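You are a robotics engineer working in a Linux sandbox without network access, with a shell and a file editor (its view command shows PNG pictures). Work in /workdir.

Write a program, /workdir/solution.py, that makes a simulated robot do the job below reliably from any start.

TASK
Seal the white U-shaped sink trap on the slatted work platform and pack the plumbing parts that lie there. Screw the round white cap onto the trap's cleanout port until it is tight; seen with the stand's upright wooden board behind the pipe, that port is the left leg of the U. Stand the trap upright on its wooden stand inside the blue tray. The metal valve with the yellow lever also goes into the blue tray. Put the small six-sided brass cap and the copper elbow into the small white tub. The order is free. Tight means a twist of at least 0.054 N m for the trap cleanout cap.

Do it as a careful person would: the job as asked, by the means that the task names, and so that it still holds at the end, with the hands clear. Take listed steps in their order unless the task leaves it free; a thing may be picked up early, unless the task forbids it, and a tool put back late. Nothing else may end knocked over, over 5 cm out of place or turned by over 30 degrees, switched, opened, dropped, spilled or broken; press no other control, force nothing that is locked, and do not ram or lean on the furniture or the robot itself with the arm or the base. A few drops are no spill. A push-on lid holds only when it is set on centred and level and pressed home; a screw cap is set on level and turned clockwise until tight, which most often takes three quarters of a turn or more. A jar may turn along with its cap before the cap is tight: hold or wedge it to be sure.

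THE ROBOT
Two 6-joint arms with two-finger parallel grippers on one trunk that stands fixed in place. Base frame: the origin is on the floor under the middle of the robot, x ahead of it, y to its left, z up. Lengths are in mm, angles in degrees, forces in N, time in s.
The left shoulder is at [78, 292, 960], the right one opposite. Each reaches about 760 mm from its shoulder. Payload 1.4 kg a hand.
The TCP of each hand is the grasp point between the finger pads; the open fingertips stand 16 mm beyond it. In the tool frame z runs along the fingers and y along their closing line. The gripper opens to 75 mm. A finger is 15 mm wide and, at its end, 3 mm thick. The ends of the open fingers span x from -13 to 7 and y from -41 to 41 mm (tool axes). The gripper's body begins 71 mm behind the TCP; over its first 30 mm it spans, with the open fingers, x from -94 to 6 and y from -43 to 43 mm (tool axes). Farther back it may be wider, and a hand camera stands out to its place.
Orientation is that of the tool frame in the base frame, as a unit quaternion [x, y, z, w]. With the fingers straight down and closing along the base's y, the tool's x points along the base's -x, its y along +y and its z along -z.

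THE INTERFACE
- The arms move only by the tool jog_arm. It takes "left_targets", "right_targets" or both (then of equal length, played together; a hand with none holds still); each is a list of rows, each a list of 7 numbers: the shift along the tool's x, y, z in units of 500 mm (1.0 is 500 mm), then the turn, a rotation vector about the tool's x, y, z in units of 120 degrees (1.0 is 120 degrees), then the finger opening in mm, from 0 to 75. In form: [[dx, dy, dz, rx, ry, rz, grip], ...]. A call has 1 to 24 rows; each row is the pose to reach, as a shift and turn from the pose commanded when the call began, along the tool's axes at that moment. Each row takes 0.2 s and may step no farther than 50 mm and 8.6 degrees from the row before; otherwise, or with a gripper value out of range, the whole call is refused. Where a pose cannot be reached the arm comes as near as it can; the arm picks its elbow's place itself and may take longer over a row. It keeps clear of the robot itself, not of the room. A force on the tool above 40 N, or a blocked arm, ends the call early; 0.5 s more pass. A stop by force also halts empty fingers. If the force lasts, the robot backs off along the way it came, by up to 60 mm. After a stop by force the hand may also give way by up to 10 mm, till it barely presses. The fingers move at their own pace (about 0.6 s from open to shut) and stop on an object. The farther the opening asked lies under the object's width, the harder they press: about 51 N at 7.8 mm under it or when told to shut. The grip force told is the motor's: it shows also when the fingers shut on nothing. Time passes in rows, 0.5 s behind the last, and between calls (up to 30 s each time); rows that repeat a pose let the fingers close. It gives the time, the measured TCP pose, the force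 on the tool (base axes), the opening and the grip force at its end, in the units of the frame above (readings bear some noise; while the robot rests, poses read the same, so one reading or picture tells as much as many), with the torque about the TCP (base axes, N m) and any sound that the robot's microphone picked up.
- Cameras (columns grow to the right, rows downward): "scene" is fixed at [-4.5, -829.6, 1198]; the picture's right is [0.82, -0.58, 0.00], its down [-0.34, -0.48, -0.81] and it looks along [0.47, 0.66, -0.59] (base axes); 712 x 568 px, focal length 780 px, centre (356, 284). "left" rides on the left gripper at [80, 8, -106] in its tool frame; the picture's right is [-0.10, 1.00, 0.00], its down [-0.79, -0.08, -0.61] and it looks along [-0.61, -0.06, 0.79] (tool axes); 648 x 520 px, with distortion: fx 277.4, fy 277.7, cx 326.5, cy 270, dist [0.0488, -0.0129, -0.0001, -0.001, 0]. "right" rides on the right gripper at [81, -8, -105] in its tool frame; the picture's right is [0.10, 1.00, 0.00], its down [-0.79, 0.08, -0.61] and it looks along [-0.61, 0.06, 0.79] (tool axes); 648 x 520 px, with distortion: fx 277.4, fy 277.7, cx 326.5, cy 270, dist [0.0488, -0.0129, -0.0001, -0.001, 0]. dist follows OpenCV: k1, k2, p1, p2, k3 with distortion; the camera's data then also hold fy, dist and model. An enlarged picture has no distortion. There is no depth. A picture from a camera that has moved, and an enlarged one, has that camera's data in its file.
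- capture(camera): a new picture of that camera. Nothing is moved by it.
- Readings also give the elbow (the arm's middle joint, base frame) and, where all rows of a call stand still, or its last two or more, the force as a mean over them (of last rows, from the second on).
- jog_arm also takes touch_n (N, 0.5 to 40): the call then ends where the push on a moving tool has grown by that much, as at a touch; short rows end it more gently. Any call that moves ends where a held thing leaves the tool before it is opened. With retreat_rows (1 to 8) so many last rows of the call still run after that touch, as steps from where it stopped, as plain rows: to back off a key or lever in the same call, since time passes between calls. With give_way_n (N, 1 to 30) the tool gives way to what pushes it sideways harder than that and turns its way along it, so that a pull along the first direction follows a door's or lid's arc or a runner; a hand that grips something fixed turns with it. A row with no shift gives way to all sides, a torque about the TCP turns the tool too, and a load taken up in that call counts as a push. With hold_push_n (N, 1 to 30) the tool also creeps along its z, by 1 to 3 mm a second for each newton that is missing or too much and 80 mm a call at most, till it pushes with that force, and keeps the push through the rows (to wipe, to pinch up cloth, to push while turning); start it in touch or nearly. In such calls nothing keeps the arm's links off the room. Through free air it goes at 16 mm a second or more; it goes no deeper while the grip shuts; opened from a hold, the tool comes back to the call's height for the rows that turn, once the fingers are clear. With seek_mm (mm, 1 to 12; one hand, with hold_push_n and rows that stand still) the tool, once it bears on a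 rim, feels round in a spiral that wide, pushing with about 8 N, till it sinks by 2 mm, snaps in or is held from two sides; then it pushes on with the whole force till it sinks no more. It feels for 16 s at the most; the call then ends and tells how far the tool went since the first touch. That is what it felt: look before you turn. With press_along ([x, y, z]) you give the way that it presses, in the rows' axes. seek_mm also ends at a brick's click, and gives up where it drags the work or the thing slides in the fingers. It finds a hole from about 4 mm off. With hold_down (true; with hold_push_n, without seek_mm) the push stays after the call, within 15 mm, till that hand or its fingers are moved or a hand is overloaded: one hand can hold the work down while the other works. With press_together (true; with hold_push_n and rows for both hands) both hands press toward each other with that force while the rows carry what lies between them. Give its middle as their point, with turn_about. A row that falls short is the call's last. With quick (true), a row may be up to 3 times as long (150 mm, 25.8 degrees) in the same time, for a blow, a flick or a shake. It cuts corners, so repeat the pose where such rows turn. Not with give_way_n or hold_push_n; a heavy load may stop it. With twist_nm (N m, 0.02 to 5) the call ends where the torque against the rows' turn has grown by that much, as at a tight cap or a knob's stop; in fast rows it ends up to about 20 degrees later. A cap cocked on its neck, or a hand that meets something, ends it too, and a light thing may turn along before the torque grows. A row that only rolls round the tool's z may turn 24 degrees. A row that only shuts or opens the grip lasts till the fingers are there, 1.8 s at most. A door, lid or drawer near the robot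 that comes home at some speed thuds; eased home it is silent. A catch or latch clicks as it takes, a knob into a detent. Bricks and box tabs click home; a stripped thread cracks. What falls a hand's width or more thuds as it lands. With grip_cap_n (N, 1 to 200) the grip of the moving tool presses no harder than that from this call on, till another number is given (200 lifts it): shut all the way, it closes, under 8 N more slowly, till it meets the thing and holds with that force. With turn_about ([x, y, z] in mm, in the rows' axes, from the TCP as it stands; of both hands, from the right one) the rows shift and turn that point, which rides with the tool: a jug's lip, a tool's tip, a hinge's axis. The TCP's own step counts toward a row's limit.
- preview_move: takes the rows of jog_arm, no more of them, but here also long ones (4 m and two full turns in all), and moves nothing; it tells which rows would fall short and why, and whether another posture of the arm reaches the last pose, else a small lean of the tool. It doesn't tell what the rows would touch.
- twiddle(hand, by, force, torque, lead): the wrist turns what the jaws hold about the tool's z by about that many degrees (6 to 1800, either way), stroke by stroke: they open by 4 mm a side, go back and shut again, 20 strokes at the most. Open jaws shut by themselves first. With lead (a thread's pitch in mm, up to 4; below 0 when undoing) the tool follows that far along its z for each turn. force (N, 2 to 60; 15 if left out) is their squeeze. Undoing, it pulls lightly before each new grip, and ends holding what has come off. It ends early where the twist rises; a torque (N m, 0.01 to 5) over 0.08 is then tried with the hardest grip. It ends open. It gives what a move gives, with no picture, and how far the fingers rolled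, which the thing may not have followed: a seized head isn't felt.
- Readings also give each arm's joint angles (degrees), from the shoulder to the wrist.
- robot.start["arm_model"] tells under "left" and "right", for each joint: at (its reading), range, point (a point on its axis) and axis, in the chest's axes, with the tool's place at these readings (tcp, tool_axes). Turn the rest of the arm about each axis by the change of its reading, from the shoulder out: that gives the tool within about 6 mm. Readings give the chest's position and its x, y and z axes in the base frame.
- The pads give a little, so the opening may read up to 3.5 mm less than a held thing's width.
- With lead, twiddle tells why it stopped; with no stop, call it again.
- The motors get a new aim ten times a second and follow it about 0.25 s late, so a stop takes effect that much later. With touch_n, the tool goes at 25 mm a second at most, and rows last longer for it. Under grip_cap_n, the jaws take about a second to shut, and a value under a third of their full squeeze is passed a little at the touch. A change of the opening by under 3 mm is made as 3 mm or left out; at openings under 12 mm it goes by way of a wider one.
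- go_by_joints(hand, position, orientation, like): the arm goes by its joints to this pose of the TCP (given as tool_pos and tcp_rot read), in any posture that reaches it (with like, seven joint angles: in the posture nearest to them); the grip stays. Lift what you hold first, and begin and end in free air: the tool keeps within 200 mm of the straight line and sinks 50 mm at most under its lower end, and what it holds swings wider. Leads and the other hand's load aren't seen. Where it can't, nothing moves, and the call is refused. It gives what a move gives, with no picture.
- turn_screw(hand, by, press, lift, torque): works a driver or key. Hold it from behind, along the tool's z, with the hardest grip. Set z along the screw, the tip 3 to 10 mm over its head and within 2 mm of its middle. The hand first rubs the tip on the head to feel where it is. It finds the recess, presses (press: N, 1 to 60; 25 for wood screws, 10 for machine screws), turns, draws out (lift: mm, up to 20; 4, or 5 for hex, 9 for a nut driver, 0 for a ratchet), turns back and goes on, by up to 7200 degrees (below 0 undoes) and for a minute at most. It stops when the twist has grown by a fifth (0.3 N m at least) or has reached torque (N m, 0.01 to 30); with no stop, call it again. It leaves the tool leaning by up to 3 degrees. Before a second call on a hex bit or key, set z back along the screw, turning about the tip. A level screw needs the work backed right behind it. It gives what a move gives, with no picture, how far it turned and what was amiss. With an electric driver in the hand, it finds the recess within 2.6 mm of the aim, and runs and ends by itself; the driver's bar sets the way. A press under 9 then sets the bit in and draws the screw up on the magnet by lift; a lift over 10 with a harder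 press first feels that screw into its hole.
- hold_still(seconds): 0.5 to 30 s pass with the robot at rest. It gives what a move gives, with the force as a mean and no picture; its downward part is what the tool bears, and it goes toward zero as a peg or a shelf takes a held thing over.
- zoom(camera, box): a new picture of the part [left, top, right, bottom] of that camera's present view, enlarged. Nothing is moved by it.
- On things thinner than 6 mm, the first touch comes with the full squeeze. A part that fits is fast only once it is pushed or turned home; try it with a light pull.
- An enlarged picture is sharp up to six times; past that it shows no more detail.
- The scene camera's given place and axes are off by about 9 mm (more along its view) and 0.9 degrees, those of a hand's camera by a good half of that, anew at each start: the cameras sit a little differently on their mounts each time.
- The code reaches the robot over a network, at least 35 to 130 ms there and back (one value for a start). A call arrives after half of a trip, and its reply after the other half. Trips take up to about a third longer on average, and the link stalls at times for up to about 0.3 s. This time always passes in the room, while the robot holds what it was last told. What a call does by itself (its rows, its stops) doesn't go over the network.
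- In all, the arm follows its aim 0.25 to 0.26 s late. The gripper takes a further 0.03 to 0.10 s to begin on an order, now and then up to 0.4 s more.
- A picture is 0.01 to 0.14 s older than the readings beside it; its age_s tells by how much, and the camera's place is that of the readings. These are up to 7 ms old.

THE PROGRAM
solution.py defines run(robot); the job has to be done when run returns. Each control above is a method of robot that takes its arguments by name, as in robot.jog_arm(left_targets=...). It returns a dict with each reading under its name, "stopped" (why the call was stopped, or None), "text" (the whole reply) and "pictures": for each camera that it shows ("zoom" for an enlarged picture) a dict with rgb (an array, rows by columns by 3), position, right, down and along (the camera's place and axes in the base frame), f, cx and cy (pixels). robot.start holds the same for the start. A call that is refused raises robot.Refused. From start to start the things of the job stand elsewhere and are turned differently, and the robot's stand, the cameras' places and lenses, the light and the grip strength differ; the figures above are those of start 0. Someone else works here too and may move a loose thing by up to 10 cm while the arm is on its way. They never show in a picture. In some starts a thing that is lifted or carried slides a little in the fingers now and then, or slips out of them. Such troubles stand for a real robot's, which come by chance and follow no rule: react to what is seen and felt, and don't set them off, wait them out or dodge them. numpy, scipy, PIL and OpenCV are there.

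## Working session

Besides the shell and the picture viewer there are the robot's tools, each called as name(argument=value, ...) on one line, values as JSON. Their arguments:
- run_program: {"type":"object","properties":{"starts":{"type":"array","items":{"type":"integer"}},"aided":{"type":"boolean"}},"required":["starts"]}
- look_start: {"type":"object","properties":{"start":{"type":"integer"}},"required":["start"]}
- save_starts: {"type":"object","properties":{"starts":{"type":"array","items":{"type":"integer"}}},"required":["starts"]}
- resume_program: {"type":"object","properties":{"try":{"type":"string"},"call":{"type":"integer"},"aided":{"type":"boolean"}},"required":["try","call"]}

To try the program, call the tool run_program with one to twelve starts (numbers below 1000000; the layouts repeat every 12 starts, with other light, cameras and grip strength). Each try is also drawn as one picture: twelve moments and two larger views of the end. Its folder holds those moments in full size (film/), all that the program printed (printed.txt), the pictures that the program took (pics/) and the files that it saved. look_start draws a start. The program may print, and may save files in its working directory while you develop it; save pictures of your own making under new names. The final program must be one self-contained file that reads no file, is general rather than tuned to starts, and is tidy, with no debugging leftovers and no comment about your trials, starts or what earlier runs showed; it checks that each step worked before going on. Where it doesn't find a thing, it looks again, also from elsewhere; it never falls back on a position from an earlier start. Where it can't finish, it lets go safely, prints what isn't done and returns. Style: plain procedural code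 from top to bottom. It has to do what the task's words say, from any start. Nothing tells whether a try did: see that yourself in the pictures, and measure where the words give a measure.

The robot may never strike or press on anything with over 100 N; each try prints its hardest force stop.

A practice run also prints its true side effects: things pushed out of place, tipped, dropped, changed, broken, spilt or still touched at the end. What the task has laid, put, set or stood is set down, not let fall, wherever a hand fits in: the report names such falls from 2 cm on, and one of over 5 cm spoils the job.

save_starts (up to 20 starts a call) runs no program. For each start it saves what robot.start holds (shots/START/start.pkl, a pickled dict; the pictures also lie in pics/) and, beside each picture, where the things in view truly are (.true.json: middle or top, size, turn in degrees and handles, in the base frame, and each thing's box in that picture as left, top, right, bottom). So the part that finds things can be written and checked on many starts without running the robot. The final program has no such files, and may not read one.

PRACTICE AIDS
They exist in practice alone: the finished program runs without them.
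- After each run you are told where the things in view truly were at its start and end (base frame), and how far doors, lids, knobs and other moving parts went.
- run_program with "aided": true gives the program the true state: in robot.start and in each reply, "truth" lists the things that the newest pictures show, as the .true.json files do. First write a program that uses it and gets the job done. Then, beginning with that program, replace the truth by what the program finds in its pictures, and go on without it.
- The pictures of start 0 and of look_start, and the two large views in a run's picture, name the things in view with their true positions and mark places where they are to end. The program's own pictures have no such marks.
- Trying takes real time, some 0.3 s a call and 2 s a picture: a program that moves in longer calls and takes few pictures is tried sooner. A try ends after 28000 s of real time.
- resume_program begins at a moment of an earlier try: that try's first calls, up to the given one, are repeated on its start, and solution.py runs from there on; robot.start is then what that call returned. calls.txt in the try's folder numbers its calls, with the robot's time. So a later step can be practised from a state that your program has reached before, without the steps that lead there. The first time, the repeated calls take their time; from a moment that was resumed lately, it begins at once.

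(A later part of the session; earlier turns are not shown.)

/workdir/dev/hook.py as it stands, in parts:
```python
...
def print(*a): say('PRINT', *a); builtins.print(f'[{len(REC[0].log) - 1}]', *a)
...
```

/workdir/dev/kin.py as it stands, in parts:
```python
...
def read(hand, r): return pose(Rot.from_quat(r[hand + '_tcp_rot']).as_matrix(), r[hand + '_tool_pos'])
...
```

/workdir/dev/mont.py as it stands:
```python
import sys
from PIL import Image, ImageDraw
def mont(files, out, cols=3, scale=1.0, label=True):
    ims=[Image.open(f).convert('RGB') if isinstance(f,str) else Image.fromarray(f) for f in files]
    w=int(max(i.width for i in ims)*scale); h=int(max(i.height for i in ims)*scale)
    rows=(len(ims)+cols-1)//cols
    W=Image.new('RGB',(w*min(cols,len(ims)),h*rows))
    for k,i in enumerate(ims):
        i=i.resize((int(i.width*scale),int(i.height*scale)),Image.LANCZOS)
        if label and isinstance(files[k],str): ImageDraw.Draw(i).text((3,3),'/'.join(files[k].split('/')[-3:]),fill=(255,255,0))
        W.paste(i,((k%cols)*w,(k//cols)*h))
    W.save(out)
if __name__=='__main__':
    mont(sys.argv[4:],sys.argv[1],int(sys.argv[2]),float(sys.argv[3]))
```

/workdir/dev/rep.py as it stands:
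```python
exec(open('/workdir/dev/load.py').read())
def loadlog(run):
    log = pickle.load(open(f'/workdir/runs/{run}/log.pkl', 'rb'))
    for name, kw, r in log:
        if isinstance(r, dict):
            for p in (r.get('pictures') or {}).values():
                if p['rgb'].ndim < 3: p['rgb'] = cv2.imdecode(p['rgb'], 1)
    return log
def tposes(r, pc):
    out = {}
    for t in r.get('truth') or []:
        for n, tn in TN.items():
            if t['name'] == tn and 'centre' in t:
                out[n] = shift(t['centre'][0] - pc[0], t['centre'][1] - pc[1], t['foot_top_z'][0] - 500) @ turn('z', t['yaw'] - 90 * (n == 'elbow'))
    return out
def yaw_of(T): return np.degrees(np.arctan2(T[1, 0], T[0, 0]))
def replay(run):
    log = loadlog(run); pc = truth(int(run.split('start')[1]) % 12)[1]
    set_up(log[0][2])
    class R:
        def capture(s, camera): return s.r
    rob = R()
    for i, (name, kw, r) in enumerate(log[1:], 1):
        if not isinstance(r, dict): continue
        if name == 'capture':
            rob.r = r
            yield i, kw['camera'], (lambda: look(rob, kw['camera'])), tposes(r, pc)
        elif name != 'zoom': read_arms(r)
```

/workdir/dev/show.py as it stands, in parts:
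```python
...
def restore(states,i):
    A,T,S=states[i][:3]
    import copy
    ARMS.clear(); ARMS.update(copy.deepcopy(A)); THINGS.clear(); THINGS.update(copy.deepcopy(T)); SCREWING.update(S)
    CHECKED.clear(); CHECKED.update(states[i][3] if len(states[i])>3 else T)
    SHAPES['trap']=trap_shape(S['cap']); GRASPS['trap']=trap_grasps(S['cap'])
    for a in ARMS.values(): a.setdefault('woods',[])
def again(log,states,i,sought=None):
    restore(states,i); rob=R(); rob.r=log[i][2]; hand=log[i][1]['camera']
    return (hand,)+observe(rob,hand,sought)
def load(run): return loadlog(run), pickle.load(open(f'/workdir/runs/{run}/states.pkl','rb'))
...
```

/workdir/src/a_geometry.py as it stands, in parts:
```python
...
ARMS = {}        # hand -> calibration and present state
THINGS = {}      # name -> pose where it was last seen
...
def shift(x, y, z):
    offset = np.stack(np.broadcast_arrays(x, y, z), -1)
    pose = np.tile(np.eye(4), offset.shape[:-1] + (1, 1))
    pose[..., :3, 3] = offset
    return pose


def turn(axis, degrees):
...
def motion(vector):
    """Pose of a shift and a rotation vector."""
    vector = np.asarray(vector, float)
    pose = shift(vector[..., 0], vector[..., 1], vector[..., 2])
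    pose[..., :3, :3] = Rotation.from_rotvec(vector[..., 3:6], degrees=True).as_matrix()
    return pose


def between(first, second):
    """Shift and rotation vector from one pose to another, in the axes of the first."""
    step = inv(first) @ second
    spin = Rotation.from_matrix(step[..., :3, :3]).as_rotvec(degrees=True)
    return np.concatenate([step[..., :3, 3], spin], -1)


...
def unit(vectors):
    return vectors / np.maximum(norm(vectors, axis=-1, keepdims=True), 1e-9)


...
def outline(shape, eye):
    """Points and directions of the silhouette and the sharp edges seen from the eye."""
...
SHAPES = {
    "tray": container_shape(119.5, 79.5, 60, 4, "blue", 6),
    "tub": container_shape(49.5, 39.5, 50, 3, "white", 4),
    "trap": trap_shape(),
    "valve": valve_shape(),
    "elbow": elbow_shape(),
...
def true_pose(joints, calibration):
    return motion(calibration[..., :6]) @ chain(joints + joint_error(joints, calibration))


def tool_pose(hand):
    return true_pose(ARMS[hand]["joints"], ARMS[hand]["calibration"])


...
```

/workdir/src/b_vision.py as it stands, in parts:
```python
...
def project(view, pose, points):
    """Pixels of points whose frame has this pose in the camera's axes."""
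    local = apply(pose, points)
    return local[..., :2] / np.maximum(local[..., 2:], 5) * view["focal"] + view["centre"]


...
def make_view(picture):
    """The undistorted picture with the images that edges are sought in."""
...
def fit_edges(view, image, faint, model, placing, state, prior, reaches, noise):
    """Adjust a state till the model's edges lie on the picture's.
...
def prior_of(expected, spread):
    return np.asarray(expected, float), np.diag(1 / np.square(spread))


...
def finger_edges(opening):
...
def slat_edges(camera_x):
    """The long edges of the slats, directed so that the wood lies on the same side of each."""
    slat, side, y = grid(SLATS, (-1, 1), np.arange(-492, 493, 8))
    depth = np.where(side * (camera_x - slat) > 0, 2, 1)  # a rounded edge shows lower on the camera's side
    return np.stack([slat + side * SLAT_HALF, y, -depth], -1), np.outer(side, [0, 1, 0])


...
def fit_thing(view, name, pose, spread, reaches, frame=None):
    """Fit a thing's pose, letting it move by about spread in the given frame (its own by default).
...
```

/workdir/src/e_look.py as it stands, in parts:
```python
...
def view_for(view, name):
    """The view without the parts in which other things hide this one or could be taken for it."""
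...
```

```bash
cd /workdir; cat > /tmp/a.py <<'E'
exec(open('/workdir/dev/show.py').read().split("if __name__")[0])
for run in ['017_start29','017_start30','017_start31']:
  log,states=load(run); print(run)
  done=set()
  for i in sorted(states):
    restore(states,i); hand=log[i][1]['camera']; arm=ARMS[hand]
    if (hand,round(arm['opening']/4)) in done or not arm['aligned']: continue
    done.add((hand,round(arm['opening']/4)))
    view=make_view(log[i][2]['pictures'][hand]); m0=arm['mount'].copy()
    edges=finger_edges(arm['opening'])
    st,_,off=fit_edges(view,view['dark'],0.1,lambda p:edges,lambda s:motion(s)@inv(m0),np.zeros(6),prior_of(np.zeros(6),[4,4,10,.35,.35,.35]),(2,1.5,1,1),0.7)
    print(i,hand,arm['opening'],arm['held'],st,(off<0.7).mean().round(2), m0[:3,3])
log,states=load('017_start29'); ims=[]
for i in (69,71):
    hand,seen,view=again(log,states,i); arm=ARMS[hand]; tool=tool_pose(hand)
    for d in (0,8,15):
      for yw in (0,-19):
        p0=tool@shift(0,0,d)@arm['hold']@turn('z',yw)
        p,sc,sh=fit_thing(dict(view,clear=view['unladen']),'brass cap',p0,[6,1,6,2,8,8],(4,3,2,1),tool)
        print(i,d,yw,between(arm['hold'],inv(tool)@p),(inv(tool)@p)[:3,3]-arm['hold'][:3,3],round(sc,2))
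E
python /tmp/a.py
```

```text
017_start29
6 right 75.0 None [-0.05 -0.09 -0.02 -0.08  0.02  0.02] 0.93 [  80.57   -9.17 -107.64]
15 left 75.0 None [-0.07 -0.05 -0.02 -0.08  0.02 -0.07] 0.94 [  83.64    9.02 -110.41]
22 left 43.0 None [ 0.58 -0.33 -1.62 -0.18 -0.22  0.06] 0.95 [  83.64    9.02 -110.41]
32 left 23.3 elbow [ 0.99 -0.4  -5.33 -0.33 -0.42  0.05] 0.78 [  83.64    9.02 -110.41]
42 left 32.3 None [ 0.53 -0.54 -2.3  -0.23 -0.19  0.08] 0.89 [  83.64    9.02 -110.41]
54 left 10.0 None [ 0.78 -0.59 -8.68 -0.28 -0.28  0.19] 0.67 [  83.64    9.02 -110.41]
99 right 53.0 None [-0.39 -0.36 -0.86 -0.22  0.15  0.01] 0.99 [  80.57   -9.17 -107.64]
108 right 33.0 valve [-0.52 -0.43 -2.06 -0.21  0.19 -0.03] 0.82 [  80.57   -9.17 -107.64]
116 right 42.0 None [-0.32 -0.3  -1.43 -0.15  0.12  0.01] 0.82 [  80.57   -9.17 -107.64]
120 right 60.0 None [-0.21 -0.27 -0.55 -0.19  0.08  0.04] 0.96 [  80.57   -9.17 -107.64]
136 right 47.7 None [-0.32 -0.35 -0.82 -0.13  0.12  0.01] 0.84 [  80.57   -9.17 -107.64]
141 right 67.7 None [-0.04 -0.01 -0.21 -0.08  0.01  0.09] 0.75 [  80.57   -9.17 -107.64]
240 right 57.9 None [-0.06 -0.12 -0.41 -0.05  0.02  0.04] 0.74 [  80.57   -9.17 -107.64]
017_start30
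6 right 75.0 None [ 0.13 -0.13 -0.1  -0.13 -0.05  0.05] 0.89 [  77.34   -0.58 -107.15]
15 left 75.0 None [ 0.09 -0.02 -0.08 -0.08 -0.04 -0.04] 0.92 [  79.41    3.14 -102.05]
22 left 43.1 None [ 0.43 -0.62 -0.89 -0.24 -0.19  0.05] 0.92 [  79.41    3.14 -102.05]
30 left 23.5 elbow [-0.5  -0.87 -1.36 -0.22  0.22 -0.23] 0.69 [  79.41    3.14 -102.05]
39 left 32.5 None [ 0.01 -0.4  -2.54 -0.22 -0.03 -0.03] 0.89 [  79.41    3.14 -102.05]
50 left 28.3 brass cap [-0.49 -0.51 -2.84 -0.18  0.17 -0.21] 0.84 [  79.41    3.14 -102.05]
57 left 37.5 None [ 0.16 -0.19 -1.7  -0.09 -0.07  0.07] 0.92 [  79.41    3.14 -102.05]
83 right 52.9 None [ 0.53 -0.23 -0.82 -0.15 -0.18  0.08] 0.86 [  77.34   -0.58 -107.15]
92 right 32.8 valve [-0.09 -0.33 -2.78 -0.18  0.08 -0.06] 0.5 [  77.34   -0.58 -107.15]
100 right 42.0 None [ 0.31  0.03 -1.09  0.03 -0.11  0.02] 0.55 [  77.34   -0.58 -107.15]
104 right 67.8 None [ 0.5  -0.13 -0.29 -0.14 -0.18  0.09] 0.91 [  77.34   -0.58 -107.15]
112 right 49.0 white cap [-0.   -0.27 -0.69 -0.14  0.01 -0.02] 0.71 [  77.34   -0.58 -107.15]
205 right 58.2 None [ 0.22 -0.14 -0.55 -0.12 -0.09  0.02] 0.6 [  77.34   -0.58 -107.15]
017_start31
6 right 75.0 None [ 0.17  0.47 -0.04  0.2  -0.1  -0.12] 0.91 [  72.78   -3.81 -103.53]
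15 left 75.0 None [ 0.19 -0.03 -0.02 -0.07 -0.06  0.03] 0.94 [ 74.24   3.29 -96.5 ]
26 left 43.0 None [ 0.97 -0.45 -1.11 -0.25 -0.4   0.11] 0.88 [ 74.24   3.29 -96.5 ]
34 left 23.5 elbow [ 0.34 -0.59 -4.62 -0.44 -0.18  0.04] 0.79 [ 74.24   3.29 -96.5 ]
43 left 32.5 None [ 0.45 -0.34 -2.33 -0.19 -0.19  0.07] 0.91 [ 74.24   3.29 -96.5 ]
54 left 28.4 brass cap [ 0.57 -0.71 -3.61 -0.47 -0.26  0.1 ] 0.95 [ 74.24   3.29 -96.5 ]
65 left 37.4 None [ 0.37 -0.22 -2.27 -0.17 -0.14  0.09] 0.85 [ 74.24   3.29 -96.5 ]
69 left 68.3 None [ 0.89 -0.03 -0.56 -0.15 -0.38  0.03] 0.97 [ 74.24   3.29 -96.5 ]
76 left 46.1 valve [ 0.76 -0.48 -0.98 -0.34 -0.31  0.14] 0.84 [ 74.24   3.29 -96.5 ]
84 left 55.1 None [ 0.72 -0.22 -0.27 -0.08 -0.28  0.07] 0.9 [ 74.24   3.29 -96.5 ]
90 right 53.0 None [ 0.18  0.47 -1.32  0.1  -0.07  0.02] 0.91 [  72.78   -3.81 -103.53]
99 right 33.2 valve [ 0.09  0.19 -2.06  0.04 -0.04 -0.06] 0.78 [  72.78   -3.81 -103.53]
107 right 42.2 None [ 0.52  0.14 -0.83  0.06 -0.23 -0.02] 0.64 [  72.78   -3.81 -103.53]
111 right 68.2 None [ 0.18  0.4  -0.01  0.15 -0.08 -0.  ] 0.95 [  72.78   -3.81 -103.53]
125 right 49.0 white cap [ 0.43  0.3  -1.48 -0.07 -0.15  0.02] 0.74 [  72.78   -3.81 -103.53]
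238 right 58.0 None [ 0.31  0.53 -0.88  0.17 -0.14 -0.03] 0.55 [  72.78   -3.81 -103.53]
69 0 0 [10.39 -3.92 -4.26  7.54  2.24 -5.59] [-5.65  1.8  10.31] 0.68
69 0 -19 [ 14.2   -5.66  -5.24   7.23   3.   -24.18] [-8.22  2.2  13.73] 0.8
69 8 0 [-6.72  4.1  -2.76  7.45  8.28 -2.76] [ 7.81  0.19 -2.95] 0.39
69 8 -19 [ -6.7    4.63  -2.6    7.44   9.14 -23.81] [ 7.89  0.66 -3.23] 0.36
69 15 0 [  7.33  -5.69 -10.08   0.86   4.71   0.96] [-0.57 -1.26 13.63] 0.26
69 15 -19 [ 10.83  -5.66 -10.76   1.32   1.65 -19.19] [-2.44  0.51 16.09] 0.19
71 0 0 [ 9.04 -3.   -3.85  7.61  1.95 -5.98] [-4.67  1.92  8.94] 0.65
71 0 -19 [ 14.44  -5.75  -5.23   7.15   2.78 -24.04] [-8.42  2.24 13.89] 0.78
71 8 0 [ 1.11  0.89 -4.61  8.99  7.43 -4.33] [2.57 1.32 3.86] 0.36
71 8 -19 [  0.51   1.05  -4.47   7.56   8.85 -23.31] [2.94 1.16 3.38] 0.31
71 15 0 [  9.12  -5.15 -11.02  -1.62  -0.73   1.78] [-0.94  0.1  15.17] 0.09
71 15 -19 [ 11.12  -5.19 -11.25  -2.47  -4.24 -16.48] [-2.14  1.07 16.48] 0.15
```

```bash
cd /workdir; python - <<'E'
import json,glob
for s in range(12):
    for f in sorted(glob.glob(f'shots/{s}/pics/*scene*.true.json')):
        d=json.load(open(f)); d=d if isinstance(d,list) else d.get('things',d)
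        print(s,[(t['name'].split()[0][:5],t.get('size')) for t in d if any(k in t['name'] for k in ('brass','elbow','cleanout cap','valve','tub'))])
E
grep -h -A3 "TAKE brass" runs/017_*/notes.txt | grep -E "TAKE|held"
```

```text
0 [('brass', [30.0, 26.0, 20.0]), ('small', [100.0, 80.0, 50.0]), ('coppe', [48.0, 48.0, 25.0]), ('ball', [85.0, 34.0, 44.0]), ('trap', [54.0, 54.0, 18.0]), ('ball', None)]
1 [('brass', [30.0, 26.0, 20.0]), ('small', [100.0, 80.0, 50.0]), ('coppe', [48.0, 48.0, 25.0]), ('ball', [85.0, 34.0, 44.0]), ('trap', [54.0, 54.0, 18.0]), ('ball', None)]
2 [('brass', [30.0, 26.0, 20.0]), ('small', [100.0, 80.0, 50.0]), ('coppe', [48.0, 48.0, 25.0]), ('ball', [85.0, 34.0, 44.0]), ('trap', [54.0, 54.0, 18.0]), ('ball', None)]
3 [('brass', [30.0, 26.0, 20.0]), ('small', [100.0, 80.0, 50.0]), ('coppe', [48.0, 48.0, 25.0]), ('ball', [85.0, 34.0, 44.0]), ('trap', [54.0, 54.0, 18.0]), ('ball', None)]
4 [('brass', [30.0, 26.0, 20.0]), ('small', [100.0, 80.0, 50.0]), ('coppe', [48.0, 48.0, 25.0]), ('ball', [85.0, 34.0, 44.0]), ('trap', [54.0, 54.0, 18.0]), ('ball', None)]
5 [('brass', [30.0, 26.0, 20.0]), ('small', [100.0, 80.0, 50.0]), ('coppe', [48.0, 48.0, 25.0]), ('ball', [85.0, 34.0, 44.0]), ('ball', None), ('trap', [54.0, 54.0, 18.0])]
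6 [('brass', [30.0, 26.0, 20.0]), ('small', [100.0, 80.0, 50.0]), ('coppe', [48.0, 48.0, 25.0]), ('ball', [85.0, 34.0, 44.0]), ('trap', [54.0, 54.0, 18.0]), ('ball', None)]
7 [('brass', [30.0, 26.0, 20.0]), ('small', [100.0, 80.0, 50.0]), ('coppe', [48.0, 48.0, 25.0]), ('ball', [85.0, 34.0, 44.0]), ('trap', [54.0, 54.0, 18.0]), ('ball', None)]
8 [('brass', [30.0, 26.0, 20.0]), ('small', [100.0, 80.0, 50.0]), ('coppe', [48.0, 48.0, 25.0]), ('ball', [85.0, 34.0, 44.0]), ('trap', [54.0, 54.0, 18.0]), ('ball', None)]
9 [('brass', [30.0, 26.0, 20.0]), ('small', [100.0, 80.0, 50.0]), ('coppe', [48.0, 48.0, 25.0]), ('ball', [85.0, 34.0, 44.0]), ('ball', None), ('trap', [54.0, 54.0, 18.0])]
10 [('brass', [30.0, 26.0, 20.0]), ('small', [100.0, 80.0, 50.0]), ('coppe', [48.0, 48.0, 25.0]), ('ball', [85.0, 34.0, 44.0]), ('ball', None), ('trap', [54.0, 54.0, 18.0])]
11 [('brass', [30.0, 26.0, 20.0]), ('small', [100.0, 80.0, 50.0]), ('coppe', [48.0, 48.0, 25.0]), ('ball', [85.0, 34.0, 44.0]), ('ball', None), ('trap', [54.0, 54.0, 18.0])]
[40 80s] TAKE brass cap left w 26 tilt 0 cost 177 -> None
[47 94s] held 28.4 51.1 [-0.4 -0.   0.8]
[59 115s] TAKE brass cap left w 26 tilt 45 cost 104 -> tub
[68 136s] TAKE brass cap left w 26 tilt 34 cost 166 -> tub
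[77 158s] TAKE brass cap left w 26 tilt 0 cost 172 -> None
[85 176s] held 28.4 50.6 [-1.3  0.   0.1]
[95 195s] TAKE brass cap left w 26 tilt 40 cost 122 -> tub
[102 210s] held 28.4 51.0 [-0.6  0.  -0.1]
[39 88s] TAKE brass cap left w 26 tilt 40 cost 161 -> tub
[46 104s] held 28.4 53.6 [-0.1 -0.   0. ]
[39 80s] TAKE brass cap left w 26 tilt 34 cost 150 -> tub
[18 35s] TAKE brass cap left w 26 tilt 0 cost 236 -> tub
[25 57s] held 28.5 51.1 [ 0.1 -0.   0.2]
[28 66s] EXTRA {'stopped': 'stopped in row 4 (left hand): the held thing left the tool; the commanded pose is now the measured one', 'stopped in row 4 (left hand)': 'the held thing left the tool; the commanded pose is now the measured one'}
[56 130s] TAKE brass cap left w 26 tilt 45 cost 280 -> None
[63 145s] held 28.8 51.4 [ 0.4 -0.   0.6]
[76 175s] TAKE brass cap left w 26 tilt 10 cost 81 -> tub
[83 190s] held 28.5 50.7 [-0.4  0.   0.3]
[44 100s] TAKE brass cap left w 26 tilt 40 cost 87 -> tub
[52 116s] held 28.3 58.5 [ 0.6 -0.   0.5]
[42 85s] TAKE brass cap left w 26 tilt 34 cost 102 -> tub
[56 112s] TAKE brass cap left w 26 tilt 40 cost 106 -> tub
[65 130s] held 24.8 59.0 [ 0.3 -0.  -0.4]
[82 159s] TAKE brass cap left w 26 tilt 34 cost 321 -> tub
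[39 86s] TAKE brass cap left w 26 tilt 34 cost 95 -> tub
[46 100s] held 28.3 54.1 [ 0.2 -0.  -0.5]
[43 98s] TAKE brass cap left w 26 tilt 40 cost 103 -> tub
[50 112s] held 28.4 57.9 [ 0.9 -0.   0.2]
[40 83s] TAKE brass cap left w 26 tilt 10 cost 105 -> tub
[47 96s] held 28.4 60.4 [1.5 0.  0.3]
[36 77s] TAKE brass cap left w 26 tilt 10 cost 97 -> tub
[43 91s] held 28.1 56.9 [-0.1  0.   0. ]
[58 129s] TAKE brass cap left w 26 tilt 0 cost 128 -> tub
[66 146s] held 28.4 57.8 [-0.5  0.   0.9]
[39 89s] TAKE brass cap left w 26 tilt 10 cost 62 -> tub
[46 102s] held 28.5 49.9 [1.  0.  1.3]
```

```bash
cd /workdir; sed -n 1,60p dev/load.py; cat > /tmp/a.py <<'E'
exec(open('/workdir/dev/show.py').read().split("if __name__")[0])
log,states=load('017_start29'); ims=[]
for i in (46,60):
    hand,seen,view=again(log,states,i,'brass cap'); arm=ARMS[hand]
    print(i,'cam',view['camera'][:3,3])
    for sp in (0.8,30):
        p,sc,sh=fit_thing(view,'brass cap',THINGS['brass cap'],[30,30,sp,.6,.6,8],(4,3,2,1.5,1,1))
        print(p[:3,3],sc)
    raw=cv2.undistort(log[i][2]['pictures'][hand]['rgb'],np.array([[view['focal'][0],0,view['centre'][0]],[0,view['focal'][1],view['centre'][1]],[0,0,1]]),np.array(log[i][2]['pictures'][hand]['dist']))
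    im=cv2.resize(raw[:,:,::-1],None,fx=3,fy=3,interpolation=cv2.INTER_CUBIC)
    for pose,pts in [(np.eye(4),slat_edges(view['camera'][0,3])[0])]+[(THINGS[n],outline(SHAPES[n],(inv(THINGS[n])@view['camera'])[:3,3])[0]) for n in ('brass cap','white cap')]:
        for q in project(view,inv(view['camera'])@pose,pts): cv2.circle(im,tuple(int(v) for v in np.clip(q*3+1,-9,9999)),1,(0,0,255),-1)
    ims.append(im[50:900,500:1400])
cv2.imwrite('/workdir/m.png',np.hstack(ims))
E
python /tmp/a.py
```

```text
import glob, pickle, json, sys, time
for f in sorted(glob.glob('/workdir/src/[a-z]_*.py')): exec(compile(open(f).read(), f, 'exec'))
np.set_printoptions(precision=2, suppress=True, linewidth=200)
TN = {'tray': 'parts tray', 'tub': 'small white tub', 'trap': 'sink trap', 'valve': 'ball valve', 'elbow': 'copper elbow', 'white cap': 'trap cleanout cap', 'brass cap': 'brass test cap'}
def start(s): return pickle.load(open(f'/workdir/shots/{s}/start.pkl', 'rb'))
def truth(s):
    seen = {}
    for c in ('scene', 'left', 'right'):
        for t in json.load(open(f'/workdir/shots/{s}/pics/000_{c}.true.json'))['things']:
            if 'centre' in t and 'size' in t: seen.setdefault(t['name'], t)
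    pc = seen['work platform']['centre']
    return {n: shift(seen[t]['centre'][0] - pc[0], seen[t]['centre'][1] - pc[1], 0) @ turn('z', seen[t]['yaw'] - 90 * (n == 'elbow')) for n, t in TN.items() if t in seen}, pc
def rgbof(view): return np.clip(np.exp(view['tone']) - 4, 0, 255).astype(np.uint8)
def overlay(view, things, s=1.0, slats=False, mask=True):
    im = rgbof(view).astype(np.float32)
    if mask: im[..., 0] += 40 * (view['clear'] < 0.5)
    im = cv2.resize(np.clip(im, 0, 255).astype(np.uint8), None, fx=s, fy=s, interpolation=cv2.INTER_CUBIC)
    L = [(inv(view['camera']) @ T, outline(SHAPES[n], (inv(T) @ view['camera'])[:3, 3])[0], (255, 0, 0)) for n, T in things]
    if slats: L += [(inv(view['camera']), slat_edges(view['camera'][0,3])[0], (0, 255, 0))]
    for T, P, col in L:
        for u, v in (project(view, T, P) + .5) * s - .5:
            if abs(u) < 5000 and abs(v) < 5000: cv2.circle(im, (int(u * 16), int(v * 16)), 8, col, -1, cv2.LINE_AA, 4)
    return im
sys.path.insert(0, '/workdir/dev')
from mont import mont
46 cam [-271.91   96.13  121.15]
[-144.87  135.16   -0.34] 0.7879521
[-142.46  135.94   -2.36] 0.8150191
60 cam [-267.95  160.18  107.86]
[-129.14  144.91   -0.14] 0.68231314
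[-121.66  143.84   -6.79] 0.84518754
```

View /workdir/m.png

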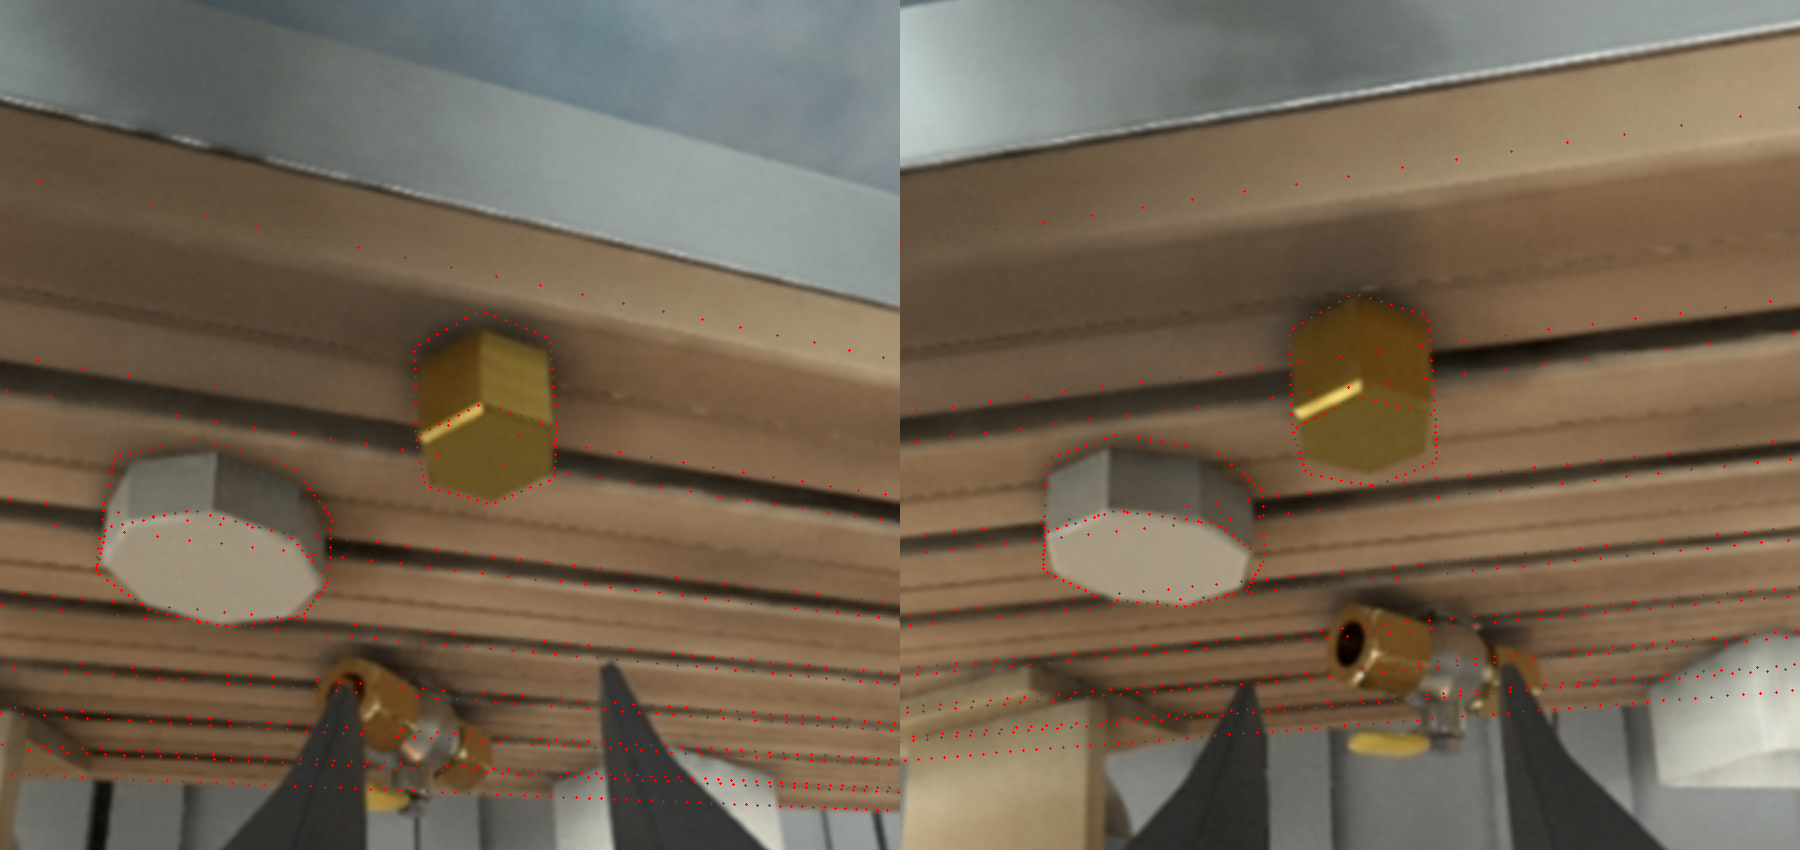

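```bash
cd /workdir; cat > dev/inhand.py <<'E'
exec(open('/workdir/dev/show.py').read().split("if __name__")[0])
import re
for run in sys.argv[1:]:
    run=run.rstrip('/').split('/')[-1]
    log,states=load(run); notes=open(f'/workdir/runs/{run}/notes.txt').read()
    for m in re.finditer(r'\[(\d+) \d+s\] held',notes):
        c=int(m[1]); before=max(i for i in states if i<c); after=min([i for i in states if i>c],default=None)
        if after is None: continue
        hand=log[after][1]['camera']; name=states[after][0][hand]['held']
        if not name or (name=='white cap' and states[after][2]['cap'] is not None): continue
        h,seen,view=again(log,states,before,name)
        tool=tool_pose(h); tilt=np.degrees(np.arccos(min(1,-tool[2,2])))
        v=view_for(view,name); best=(0,None)
        sight=unit((THINGS[name]-view['camera'])[:3,3])
        for d in (-6,0,6,12):
            p,sc,sh=fit_thing(v,name,shift(*(d*sight))@THINGS[name],[30,30,30,.6,.6,8],(3,2,1.5,1,1))
            if sc>best[0]: best=sc,p
        pre=inv(tool)[:3,:3]@(best[1]-THINGS[name])[:3,3]; presc=best[0]
        h,seen,view=again(log,states,after); arm=ARMS[h]; tool=tool_pose(h); best=(0,np.eye(4))
        for d in (-6,0,6,12):
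            p,sc,sh=fit_thing(dict(view,clear=view['unladen']),name,tool@shift(-.58*d,0,.81*d)@arm['hold'],[8,2,8,3,5,5],(4,3,2,1,1),tool)
            if sc>best[0]: best=sc,p
        dd=inv(tool)@best[1]
        print(run[4:],c,name.ljust(9),h[0],f'tilt {tilt:2.0f}','pre',pre.round(0),f'{presc:.2f}','inhand',(dd-arm['hold'])[:3,3].round(0),(arm['hold'][:3,:3]@between(arm['hold'],dd)[3:]).round(0),f'{best[0]:.2f}')
E
python dev/inhand.py runs/017_start2[4-9] > /tmp/o1 & python dev/inhand.py runs/017_start3* > /tmp/o2; wait; cat /tmp/o1 /tmp/o2 | sort -k3,3 -s
```

```text
start24 47 brass cap l tilt  0 pre [-1. -0.  3.] 0.86 inhand [-2. -0.  5.] [ 0.  4. -2.] 0.95
start24 85 brass cap l tilt  0 pre [ 2. -0. -4.] 0.83 inhand [-2.  0.  2.] [-0.  2. -1.] 0.92
start24 102 brass cap l tilt 40 pre [-0.  0. -1.] 0.57 inhand [-7.  0.  8.] [-0. -3.  0.] 0.84
start25 46 brass cap l tilt 40 pre [ 0.  0. -1.] 0.90 inhand [-2.  0.  2.] [0. 1. 0.] 0.85
start26 50 brass cap l tilt 34 pre [-0. -0.  0.] 0.83 inhand [-0. -0.  4.] [-0.  2.  1.] 0.93
start27 63 brass cap l tilt 45 pre [ 0. -0.  0.] 0.92 inhand [-1.  1.  0.] [-1.  6.  2.] 0.92
start27 83 brass cap l tilt 10 pre [ 1.  0. -3.] 0.94 inhand [-3. -0.  3.] [ 0. -2.  1.] 0.86
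start28 52 brass cap l tilt 40 pre [ 0.  0. -2.] 0.86 inhand [-3. -0.  4.] [0. 1. 0.] 0.90
start29 65 brass cap l tilt 41 pre [-1. -1. 10.] 0.84 inhand [-9.  1. 15.] [-2.  5.  5.] 0.75
start30 46 brass cap l tilt 34 pre [ 1.  0. -5.] 0.79 inhand [-5.  0.  8.] [-1. -1. -0.] 0.92
start31 50 brass cap l tilt 40 pre [-0.  0.  0.] 0.87 inhand [-1. -0.  2.] [0. 2. 0.] 0.88
start32 47 brass cap l tilt 10 pre [ 1. -0. -3.] 0.93 inhand [-1. -0.  4.] [0. 4. 0.] 0.93
start33 43 brass cap l tilt 10 pre [ 3.  0. -7.] 0.87 inhand [-3. -0.  4.] [-0.  4.  5.] 0.97
start34 66 brass cap l tilt  0 pre [ 1. -0. -2.] 0.94 inhand [-2. -0.  4.] [-0.  4.  0.] 0.94
start35 46 brass cap l tilt 10 pre [ 3.  1. -9.] 0.80 inhand [-0. -0.  3.] [-0.  3. -1.] 0.93
start24 25 elbow     l tilt 34 pre [-0. -0. -1.] 0.74 inhand [-1.  0.  0.] [ 0. -1.  1.] 0.69
start25 26 elbow     l tilt 34 pre [-0. -0. -2.] 0.64 inhand [ 0. -0. -1.] [-1. -2. -3.] 0.65
start26 26 elbow     l tilt 45 pre [-0. -0.  2.] 0.77 inhand [-3. -1.  4.] [-1.  2.  1.] 0.79
start27 42 elbow     l tilt 20 pre [ 0.  0. -1.] 0.69 inhand [-7. -1.  6.] [ 0. -3.  5.] 0.38
start28 28 elbow     l tilt  9 pre [ 1.  0. -2.] 0.71 inhand [-2. -1.  1.] [ 0. -3.  1.] 0.54
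start29 26 elbow     l tilt 45 pre [ 0. -0.  5.] 0.51 inhand [3. 1. 1.] [ 1. -1.  1.] 0.33
start30 25 elbow     l tilt 27 pre [-0.  0. -1.] 0.73 inhand [-1. -1. -1.] [-1. -0. -2.] 0.78
start31 29 elbow     l tilt 27 pre [ 1.  0. -4.] 0.65 inhand [-0.  1.  0.] [-2.  2.  1.] 0.80
start32 27 elbow     l tilt 34 pre [-0. -0. -1.] 0.68 inhand [-1.  0.  0.] [ 1. -0.  1.] 0.78
start33 25 elbow     l tilt 10 pre [ 1. -0. -2.] 0.73 inhand [-3. -0.  1.] [ 1. -2. -3.] 0.56
start34 46 elbow     l tilt  0 pre [ 3. -1. -6.] 0.52 inhand [-1. -0. -2.] [-0. -3. -1.] 0.58
start35 25 elbow     l tilt  0 pre [-0. -0. -1.] 0.74 inhand [-1.  0.  1.] [-0.  1. -1.] 0.57
start24 256 trap      r tilt  1 pre [ 0. -0.  0.] 0.77 inhand [ 1.  1. -0.] [-1.  0. -0.] 0.81
start25 89 trap      r tilt 27 pre [-1. -0. -2.] 0.86 inhand [-2.  0.  1.] [-0. -0. -0.] 0.82
start25 189 trap      r tilt 40 pre [-1.  0. -2.] 0.83 inhand [-3.  1.  2.] [-1. -1. -0.] 0.79
start26 119 trap      l tilt 39 pre [-0.  1.  0.] 0.88 inhand [-4. -0.  2.] [ 0. -0.  0.] 0.83
start26 220 trap      l tilt  0 pre [-0.  0.  0.] 0.89 inhand [-1.  1. -0.] [-1. -1.  1.] 0.82
start26 241 trap      r tilt 10 pre [ 0. -0.  0.] 0.84 inhand [ 0. -1.  0.] [1. 0. 0.] 0.84
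start27 268 trap      r tilt 20 pre [-0. -0.  0.] 0.88 inhand [-3. -1.  2.] [ 1.  0. -0.] 0.85
start28 117 trap      r tilt  0 pre [ 0.  0. -1.] 0.86 inhand [ 4.  0. -3.] [ 0.  0. -2.] 0.57
start28 215 trap      r tilt  1 pre [-2.  1.  0.] 0.90 inhand [ 0. -0.  1.] [ 0.  0. -0.] 0.90
start29 123 trap      r tilt 40 pre [-0. -0. -0.] 0.90 inhand [1. 1. 0.] [-1.  0.  0.] 0.40
start29 226 trap      r tilt  0 pre [-0.  0.  0.] 0.84 inhand [ 1.  0. -1.] [-0.  0.  0.] 0.86
start30 188 trap      r tilt 20 pre [-0.  0. -1.] 0.88 inhand [ 2. -2. -2.] [ 1. -0. -1.] 0.88
start31 220 trap      r tilt 39 pre [-1.  0. -1.] 0.83 inhand [-2. -1.  0.] [ 0. -0. -0.] 0.89
start32 115 trap      r tilt  1 pre [ 0. -0. -1.] 0.88 inhand [-2. -0. -1.] [0. 0. 0.] 0.90
start32 202 trap      r tilt  0 pre [ 0. -0. -1.] 0.87 inhand [ 2. -0. -1.] [ 0.  0. -0.] 0.78
start33 91 trap      r tilt 27 pre [-0.  0.  0.] 0.88 inhand [-1.  1.  2.] [-0. -0. -0.] 0.81
start33 193 trap      r tilt  1 pre [-2. -1.  3.] 0.85 inhand [ 2. -0. -1.] [0. 0. 0.] 0.80
start34 124 trap      r tilt 10 pre [-0. -0. -1.] 0.91 inhand [ 1. -0. -2.] [-0.  1. -3.] 0.54
start34 229 trap      r tilt  0 pre [ 0. -0. -2.] 0.84 inhand [ 1.  0. -2.] [-0.  0.  0.] 0.84
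start35 194 trap      r tilt  1 pre [ 0.  0. -1.] 0.83 inhand [-2.  1. -1.] [-0.  0.  0.] 0.70
start24 129 valve     l tilt 27 pre [-0. -0.  2.] 0.65 inhand [-2. -0.  2.] [-0. -4. -0.] 0.69
start24 150 valve     r tilt 40 pre [1. 0. 3.] 0.64 inhand [-3. -1.  7.] [ 2.  0. -1.] 0.55
start25 68 valve     r tilt 39 pre [-0.  0.  3.] 0.57 inhand [-1.  1.  2.] [-0.  1. -1.] 0.49
start26 70 valve     l tilt 20 pre [-0. -0.  3.] 0.67 inhand [-1.  0.  1.] [-0. -0.  0.] 0.65
start26 95 valve     r tilt  0 pre [-3.  0.  5.] 0.67 inhand [-3.  0.  2.] [ 0. -2. -0.] 0.64
start27 105 valve     l tilt 34 pre [ 1. -0.  2.] 0.69 inhand [-1.  1.  2.] [-1.  3.  0.] 0.66
start27 134 valve     r tilt 33 pre [-0. -0.  2.] 0.64 inhand [ 1. -3. -0.] [5. 3. 1.] 0.63
start28 71 valve     l tilt 45 pre [0. 0. 2.] 0.50 inhand [-3.  1. -3.] [-1. -5. -0.] 0.54
start28 97 valve     r tilt 40 pre [ 2.  0. -1.] 0.53 inhand [-0. -1.  2.] [ 2. -1. -2.] 0.65
start29 102 valve     r tilt 45 pre [ 1. -0.  1.] 0.64 inhand [1. 0. 1.] [-0.  0.  0.] 0.55
start30 64 valve     l tilt 45 pre [0. 0. 3.] 0.54 inhand [-2. -0.  1.] [ 0.  0. -0.] 0.72
start30 86 valve     r tilt  0 pre [-1.  0.  3.] 0.67 inhand [-3.  0.  2.] [ 0. -1.  0.] 0.71
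start31 72 valve     l tilt 60 pre [ 1. -0.  1.] 0.70 inhand [ 1. -4.  0.] [-0. -3. -4.] 0.35
start31 94 valve     r tilt 27 pre [-0.  0.  2.] 0.71 inhand [-3.  1.  4.] [-1. -1. -0.] 0.69
start32 69 valve     l tilt 45 pre [ 0. -0.  3.] 0.56 inhand [-2.  1.  2.] [-1. -0. -0.] 0.71
start32 95 valve     r tilt 40 pre [1. 0. 3.] 0.70 inhand [-1.  0.  2.] [ 1. -0.  0.] 0.59
start33 68 valve     r tilt 40 pre [-0.  1.  4.] 0.64 inhand [-2. -1.  3.] [ 2. -1. -1.] 0.41
start34 90 valve     r tilt 45 pre [-0.  0.  4.] 0.46 inhand [-3. -2.  0.] [ 3.  2. -1.] 0.54
start35 64 valve     l tilt 20 pre [0. 0. 2.] 0.73 inhand [ 1. -1. -2.] [ 4. -2. -0.] 0.51
start35 87 valve     r tilt 34 pre [ 1. -0.  2.] 0.72 inhand [ 1.  0. -0.] [-0.  1. -0.] 0.66
start24 174 white cap r tilt 20 pre [-0. -0.  2.] 0.91 inhand [0. 0. 1.] [-0.  2.  0.] 0.91
start25 111 white cap r tilt 20 pre [ 0. -0. -1.] 0.94 inhand [-2.  1.  0.] [0. 2. 0.] 0.89
start26 139 white cap l tilt  0 pre [-0. -0.  2.] 0.89 inhand [0. 0. 1.] [-1.  3. -0.] 0.92
start27 161 white cap l tilt 20 pre [-0. -0.  1.] 0.96 inhand [-2. -0.  2.] [ 0.  2. -0.] 0.86
start28 139 white cap r tilt 20 pre [-2.  1.  5.] 0.97 inhand [-2.  1.  3.] [ 0.  2. -0.] 0.89
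start29 144 white cap r tilt  0 pre [-0.  0.  0.] 0.92 inhand [-1.  0.  1.] [1. 3. 0.] 0.90
start30 107 white cap r tilt 20 pre [-1. -0.  2.] 0.96 inhand [-1.  0.  1.] [ 0.  2. -0.] 0.82
start31 121 white cap r tilt 20 pre [-1.  0.  3.] 0.93 inhand [-1. -0.  1.] [1. 1. 0.] 0.92
start32 133 white cap r tilt 27 pre [-0.  0.  2.] 0.95 inhand [0. 0. 1.] [ 0.  1. -0.] 0.73
start33 110 white cap r tilt 10 pre [-1.  0.  3.] 0.97 inhand [-2.  0.  3.] [ 1.  2. -1.] 0.91
start34 145 white cap r tilt 10 pre [0. 0. 1.] 0.90 inhand [-0.  0.  2.] [-2.  0.  0.] 0.85
start35 111 white cap r tilt  0 pre [-0.  0.  1.] 0.97 inhand [-2.  0.  0.] [ 1.  3. -0.] 0.91
```

```bash
cd /workdir; cat > /tmp/a.py <<'E'
exec(open('/workdir/dev/show.py').read().split("if __name__")[0])
for run,calls in (('017_start29',(15,17,22,32,42,46,54,56,60,69,71)),('017_start30',(15,17,22,30,39,43,50)),('017_start24',(81,89,95,99,106))):
  log,states=load(run); print(run)
  last=max(i for i in states if log[i][1]['camera']=='left')
  for i in calls:
    if i not in states: print(i,'-'); continue
    restore(states,i); hand=log[i][1]['camera']; arm=ARMS[hand]; c0=tool_pose(hand)@arm['mount']
    cal=states[last][0][hand]['calibration'].copy(); cal[18:]=0; c2=true_pose(arm['joints'],cal)@arm['mount']
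    hand,seen,view=again(log,states,i)
    print(i,view['aligned'],'cam',view['camera'][:3,3].round(0),'prior-post',(c0-view['camera'])[:3,3].round(1),'final-post',(c2-view['camera'])[:3,3].round(1),arm['calibration'][[0,2,4,7,8,9,13,14,15]])
E
python /tmp/a.py
```

```text
017_start29
15 True cam [-140.  352.  364.] prior-post [-3.5 -5.7 -5.4] final-post [-0.1 -0.5 -0.4] [-444.79  459.22    0.      0.13    0.11    0.08    0.      0.01    0.8 ]
17 True cam [-143.  186.  359.] prior-post [-6.2 -0.6  0.4] final-post [-4.2 -1.5 -0.4] [-436.6   460.22   -0.37   -0.45    1.33    0.35   -0.13    0.05    0.76]
22 True cam [-206.  118.   81.] prior-post [-9.2  2.4 11.7] final-post [-4.6 -2.   3. ] [-434.45  458.48   -0.68   -0.89    2.      0.3     0.03    0.07    0.79]
32 False cam [ 19. 386. 118.] prior-post [-0.  0.  0.] final-post [-9.1 -4.  -2.7] [-437.41  437.57   -1.56   -1.83   -0.14    3.81   -0.01    0.17    0.78]
42 True cam [-106.  329.  311.] prior-post [ 2.7 -2.1 -0.4] final-post [-1.5 -3.8 -0.8] [-437.41  437.57   -1.56   -1.83   -0.14    3.81   -0.01    0.17    0.78]
46 True cam [-272.   96.  121.] prior-post [-3.2  1.6 -0.7] final-post [-3.4 -3.3  2.8] [-438.5   439.08   -1.6    -1.4    -0.57    3.94    0.11    0.32    0.75]
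54 True cam [-107.  319.  311.] prior-post [ 1.5  1.  -0.3] final-post [-1.5 -3.1 -0.7] [-438.8   439.36   -1.87   -1.15   -0.52    3.69    0.15    0.46    0.58]
56 True cam [-90. 253. 308.] prior-post [1.1 0.5 0.5] final-post [-0.  -2.6 -0.1] [-438.3   439.37   -1.91   -1.24   -0.4     3.72    0.23    0.49    0.54]
60 True cam [-268.  160.  108.] prior-post [-2.9  2.3 -1.5] final-post [-3.1 -2.6  1.5] [-438.08  439.26   -1.85   -1.41   -0.28    3.76    0.31    0.51    0.52]
69 True cam [ 17. 213. 136.] prior-post [8.  3.1 2.1] final-post [ 1.3  0.5 -0. ] [-438.44  441.     -1.93   -1.23   -0.14    3.37    0.32    0.6     0.25]
71 True cam [ 29. 224. 139.] prior-post [ 0.2 -0.1  0.3] final-post [1.3 0.6 0.2] [-439.77  444.95   -2.2    -0.3    -0.72    3.29    0.51    0.76    0.88]
017_start30
15 True cam [-136.  339.  355.] prior-post [-3.4 -2.6 -4.1] final-post [ 1.4  1.9 -0.1] [-453.83  456.7    -0.05   -0.17   -0.25   -0.79   -0.     -0.01    0.8 ]
17 True cam [-153.  174.  351.] prior-post [ 0.9 -1.7  1.4] final-post [-0.9  1.6 -0.5] [-447.44  456.75   -0.21   -0.68    0.36   -0.28   -0.07    0.01    0.77]
22 True cam [-232.  243.  130.] prior-post [-0.1  0.7 -0.6] final-post [-0.4  3.  -0.6] [-445.35  457.28   -0.66   -0.61    0.97   -0.57    0.07    0.03    0.76]
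30 True cam [-46. 413. 153.] prior-post [ 0.3 -0.2  1. ] final-post [-0.1  1.6 -0.1] [-445.14  458.17   -0.65   -0.53    1.04   -0.74    0.09    0.06    0.75]
39 True cam [-137.  329.  302.] prior-post [-0.8 -0.3 -0.6] final-post [-0.1  1.1 -0.5] [-444.76  458.27   -0.59   -0.58    0.99   -0.71    0.23    0.05    0.74]
43 True cam [-115.   95.  116.] prior-post [ 2.2 -0.1  1.1] final-post [ 0.1  2.  -0.5] [-444.77  458.82   -0.63   -0.43    0.92   -0.71    0.22    0.04    0.72]
50 True cam [-68. 267. 140.] prior-post [0.  0.9 0.1] final-post [0.4 1.8 0.1] [-445.53  459.89   -0.54   -0.22    0.59   -0.74    0.22    0.1     0.74]
017_start24
81 -
89 -
95 True cam [-180.  257.  306.] prior-post [-0.9  1.7  0.5] final-post [0.6 3.1 1.2] [-426.14  457.87   -1.7     1.28    0.64    3.92   -0.12    0.26    0.86]
99 True cam [-11. 329. 105.] prior-post [ 0.5 -1.2 -0.7] final-post [0.4 2.8 0.1] [-426.24  457.95   -1.73    1.45    0.56    3.93   -0.2     0.26    0.85]
106 -
```

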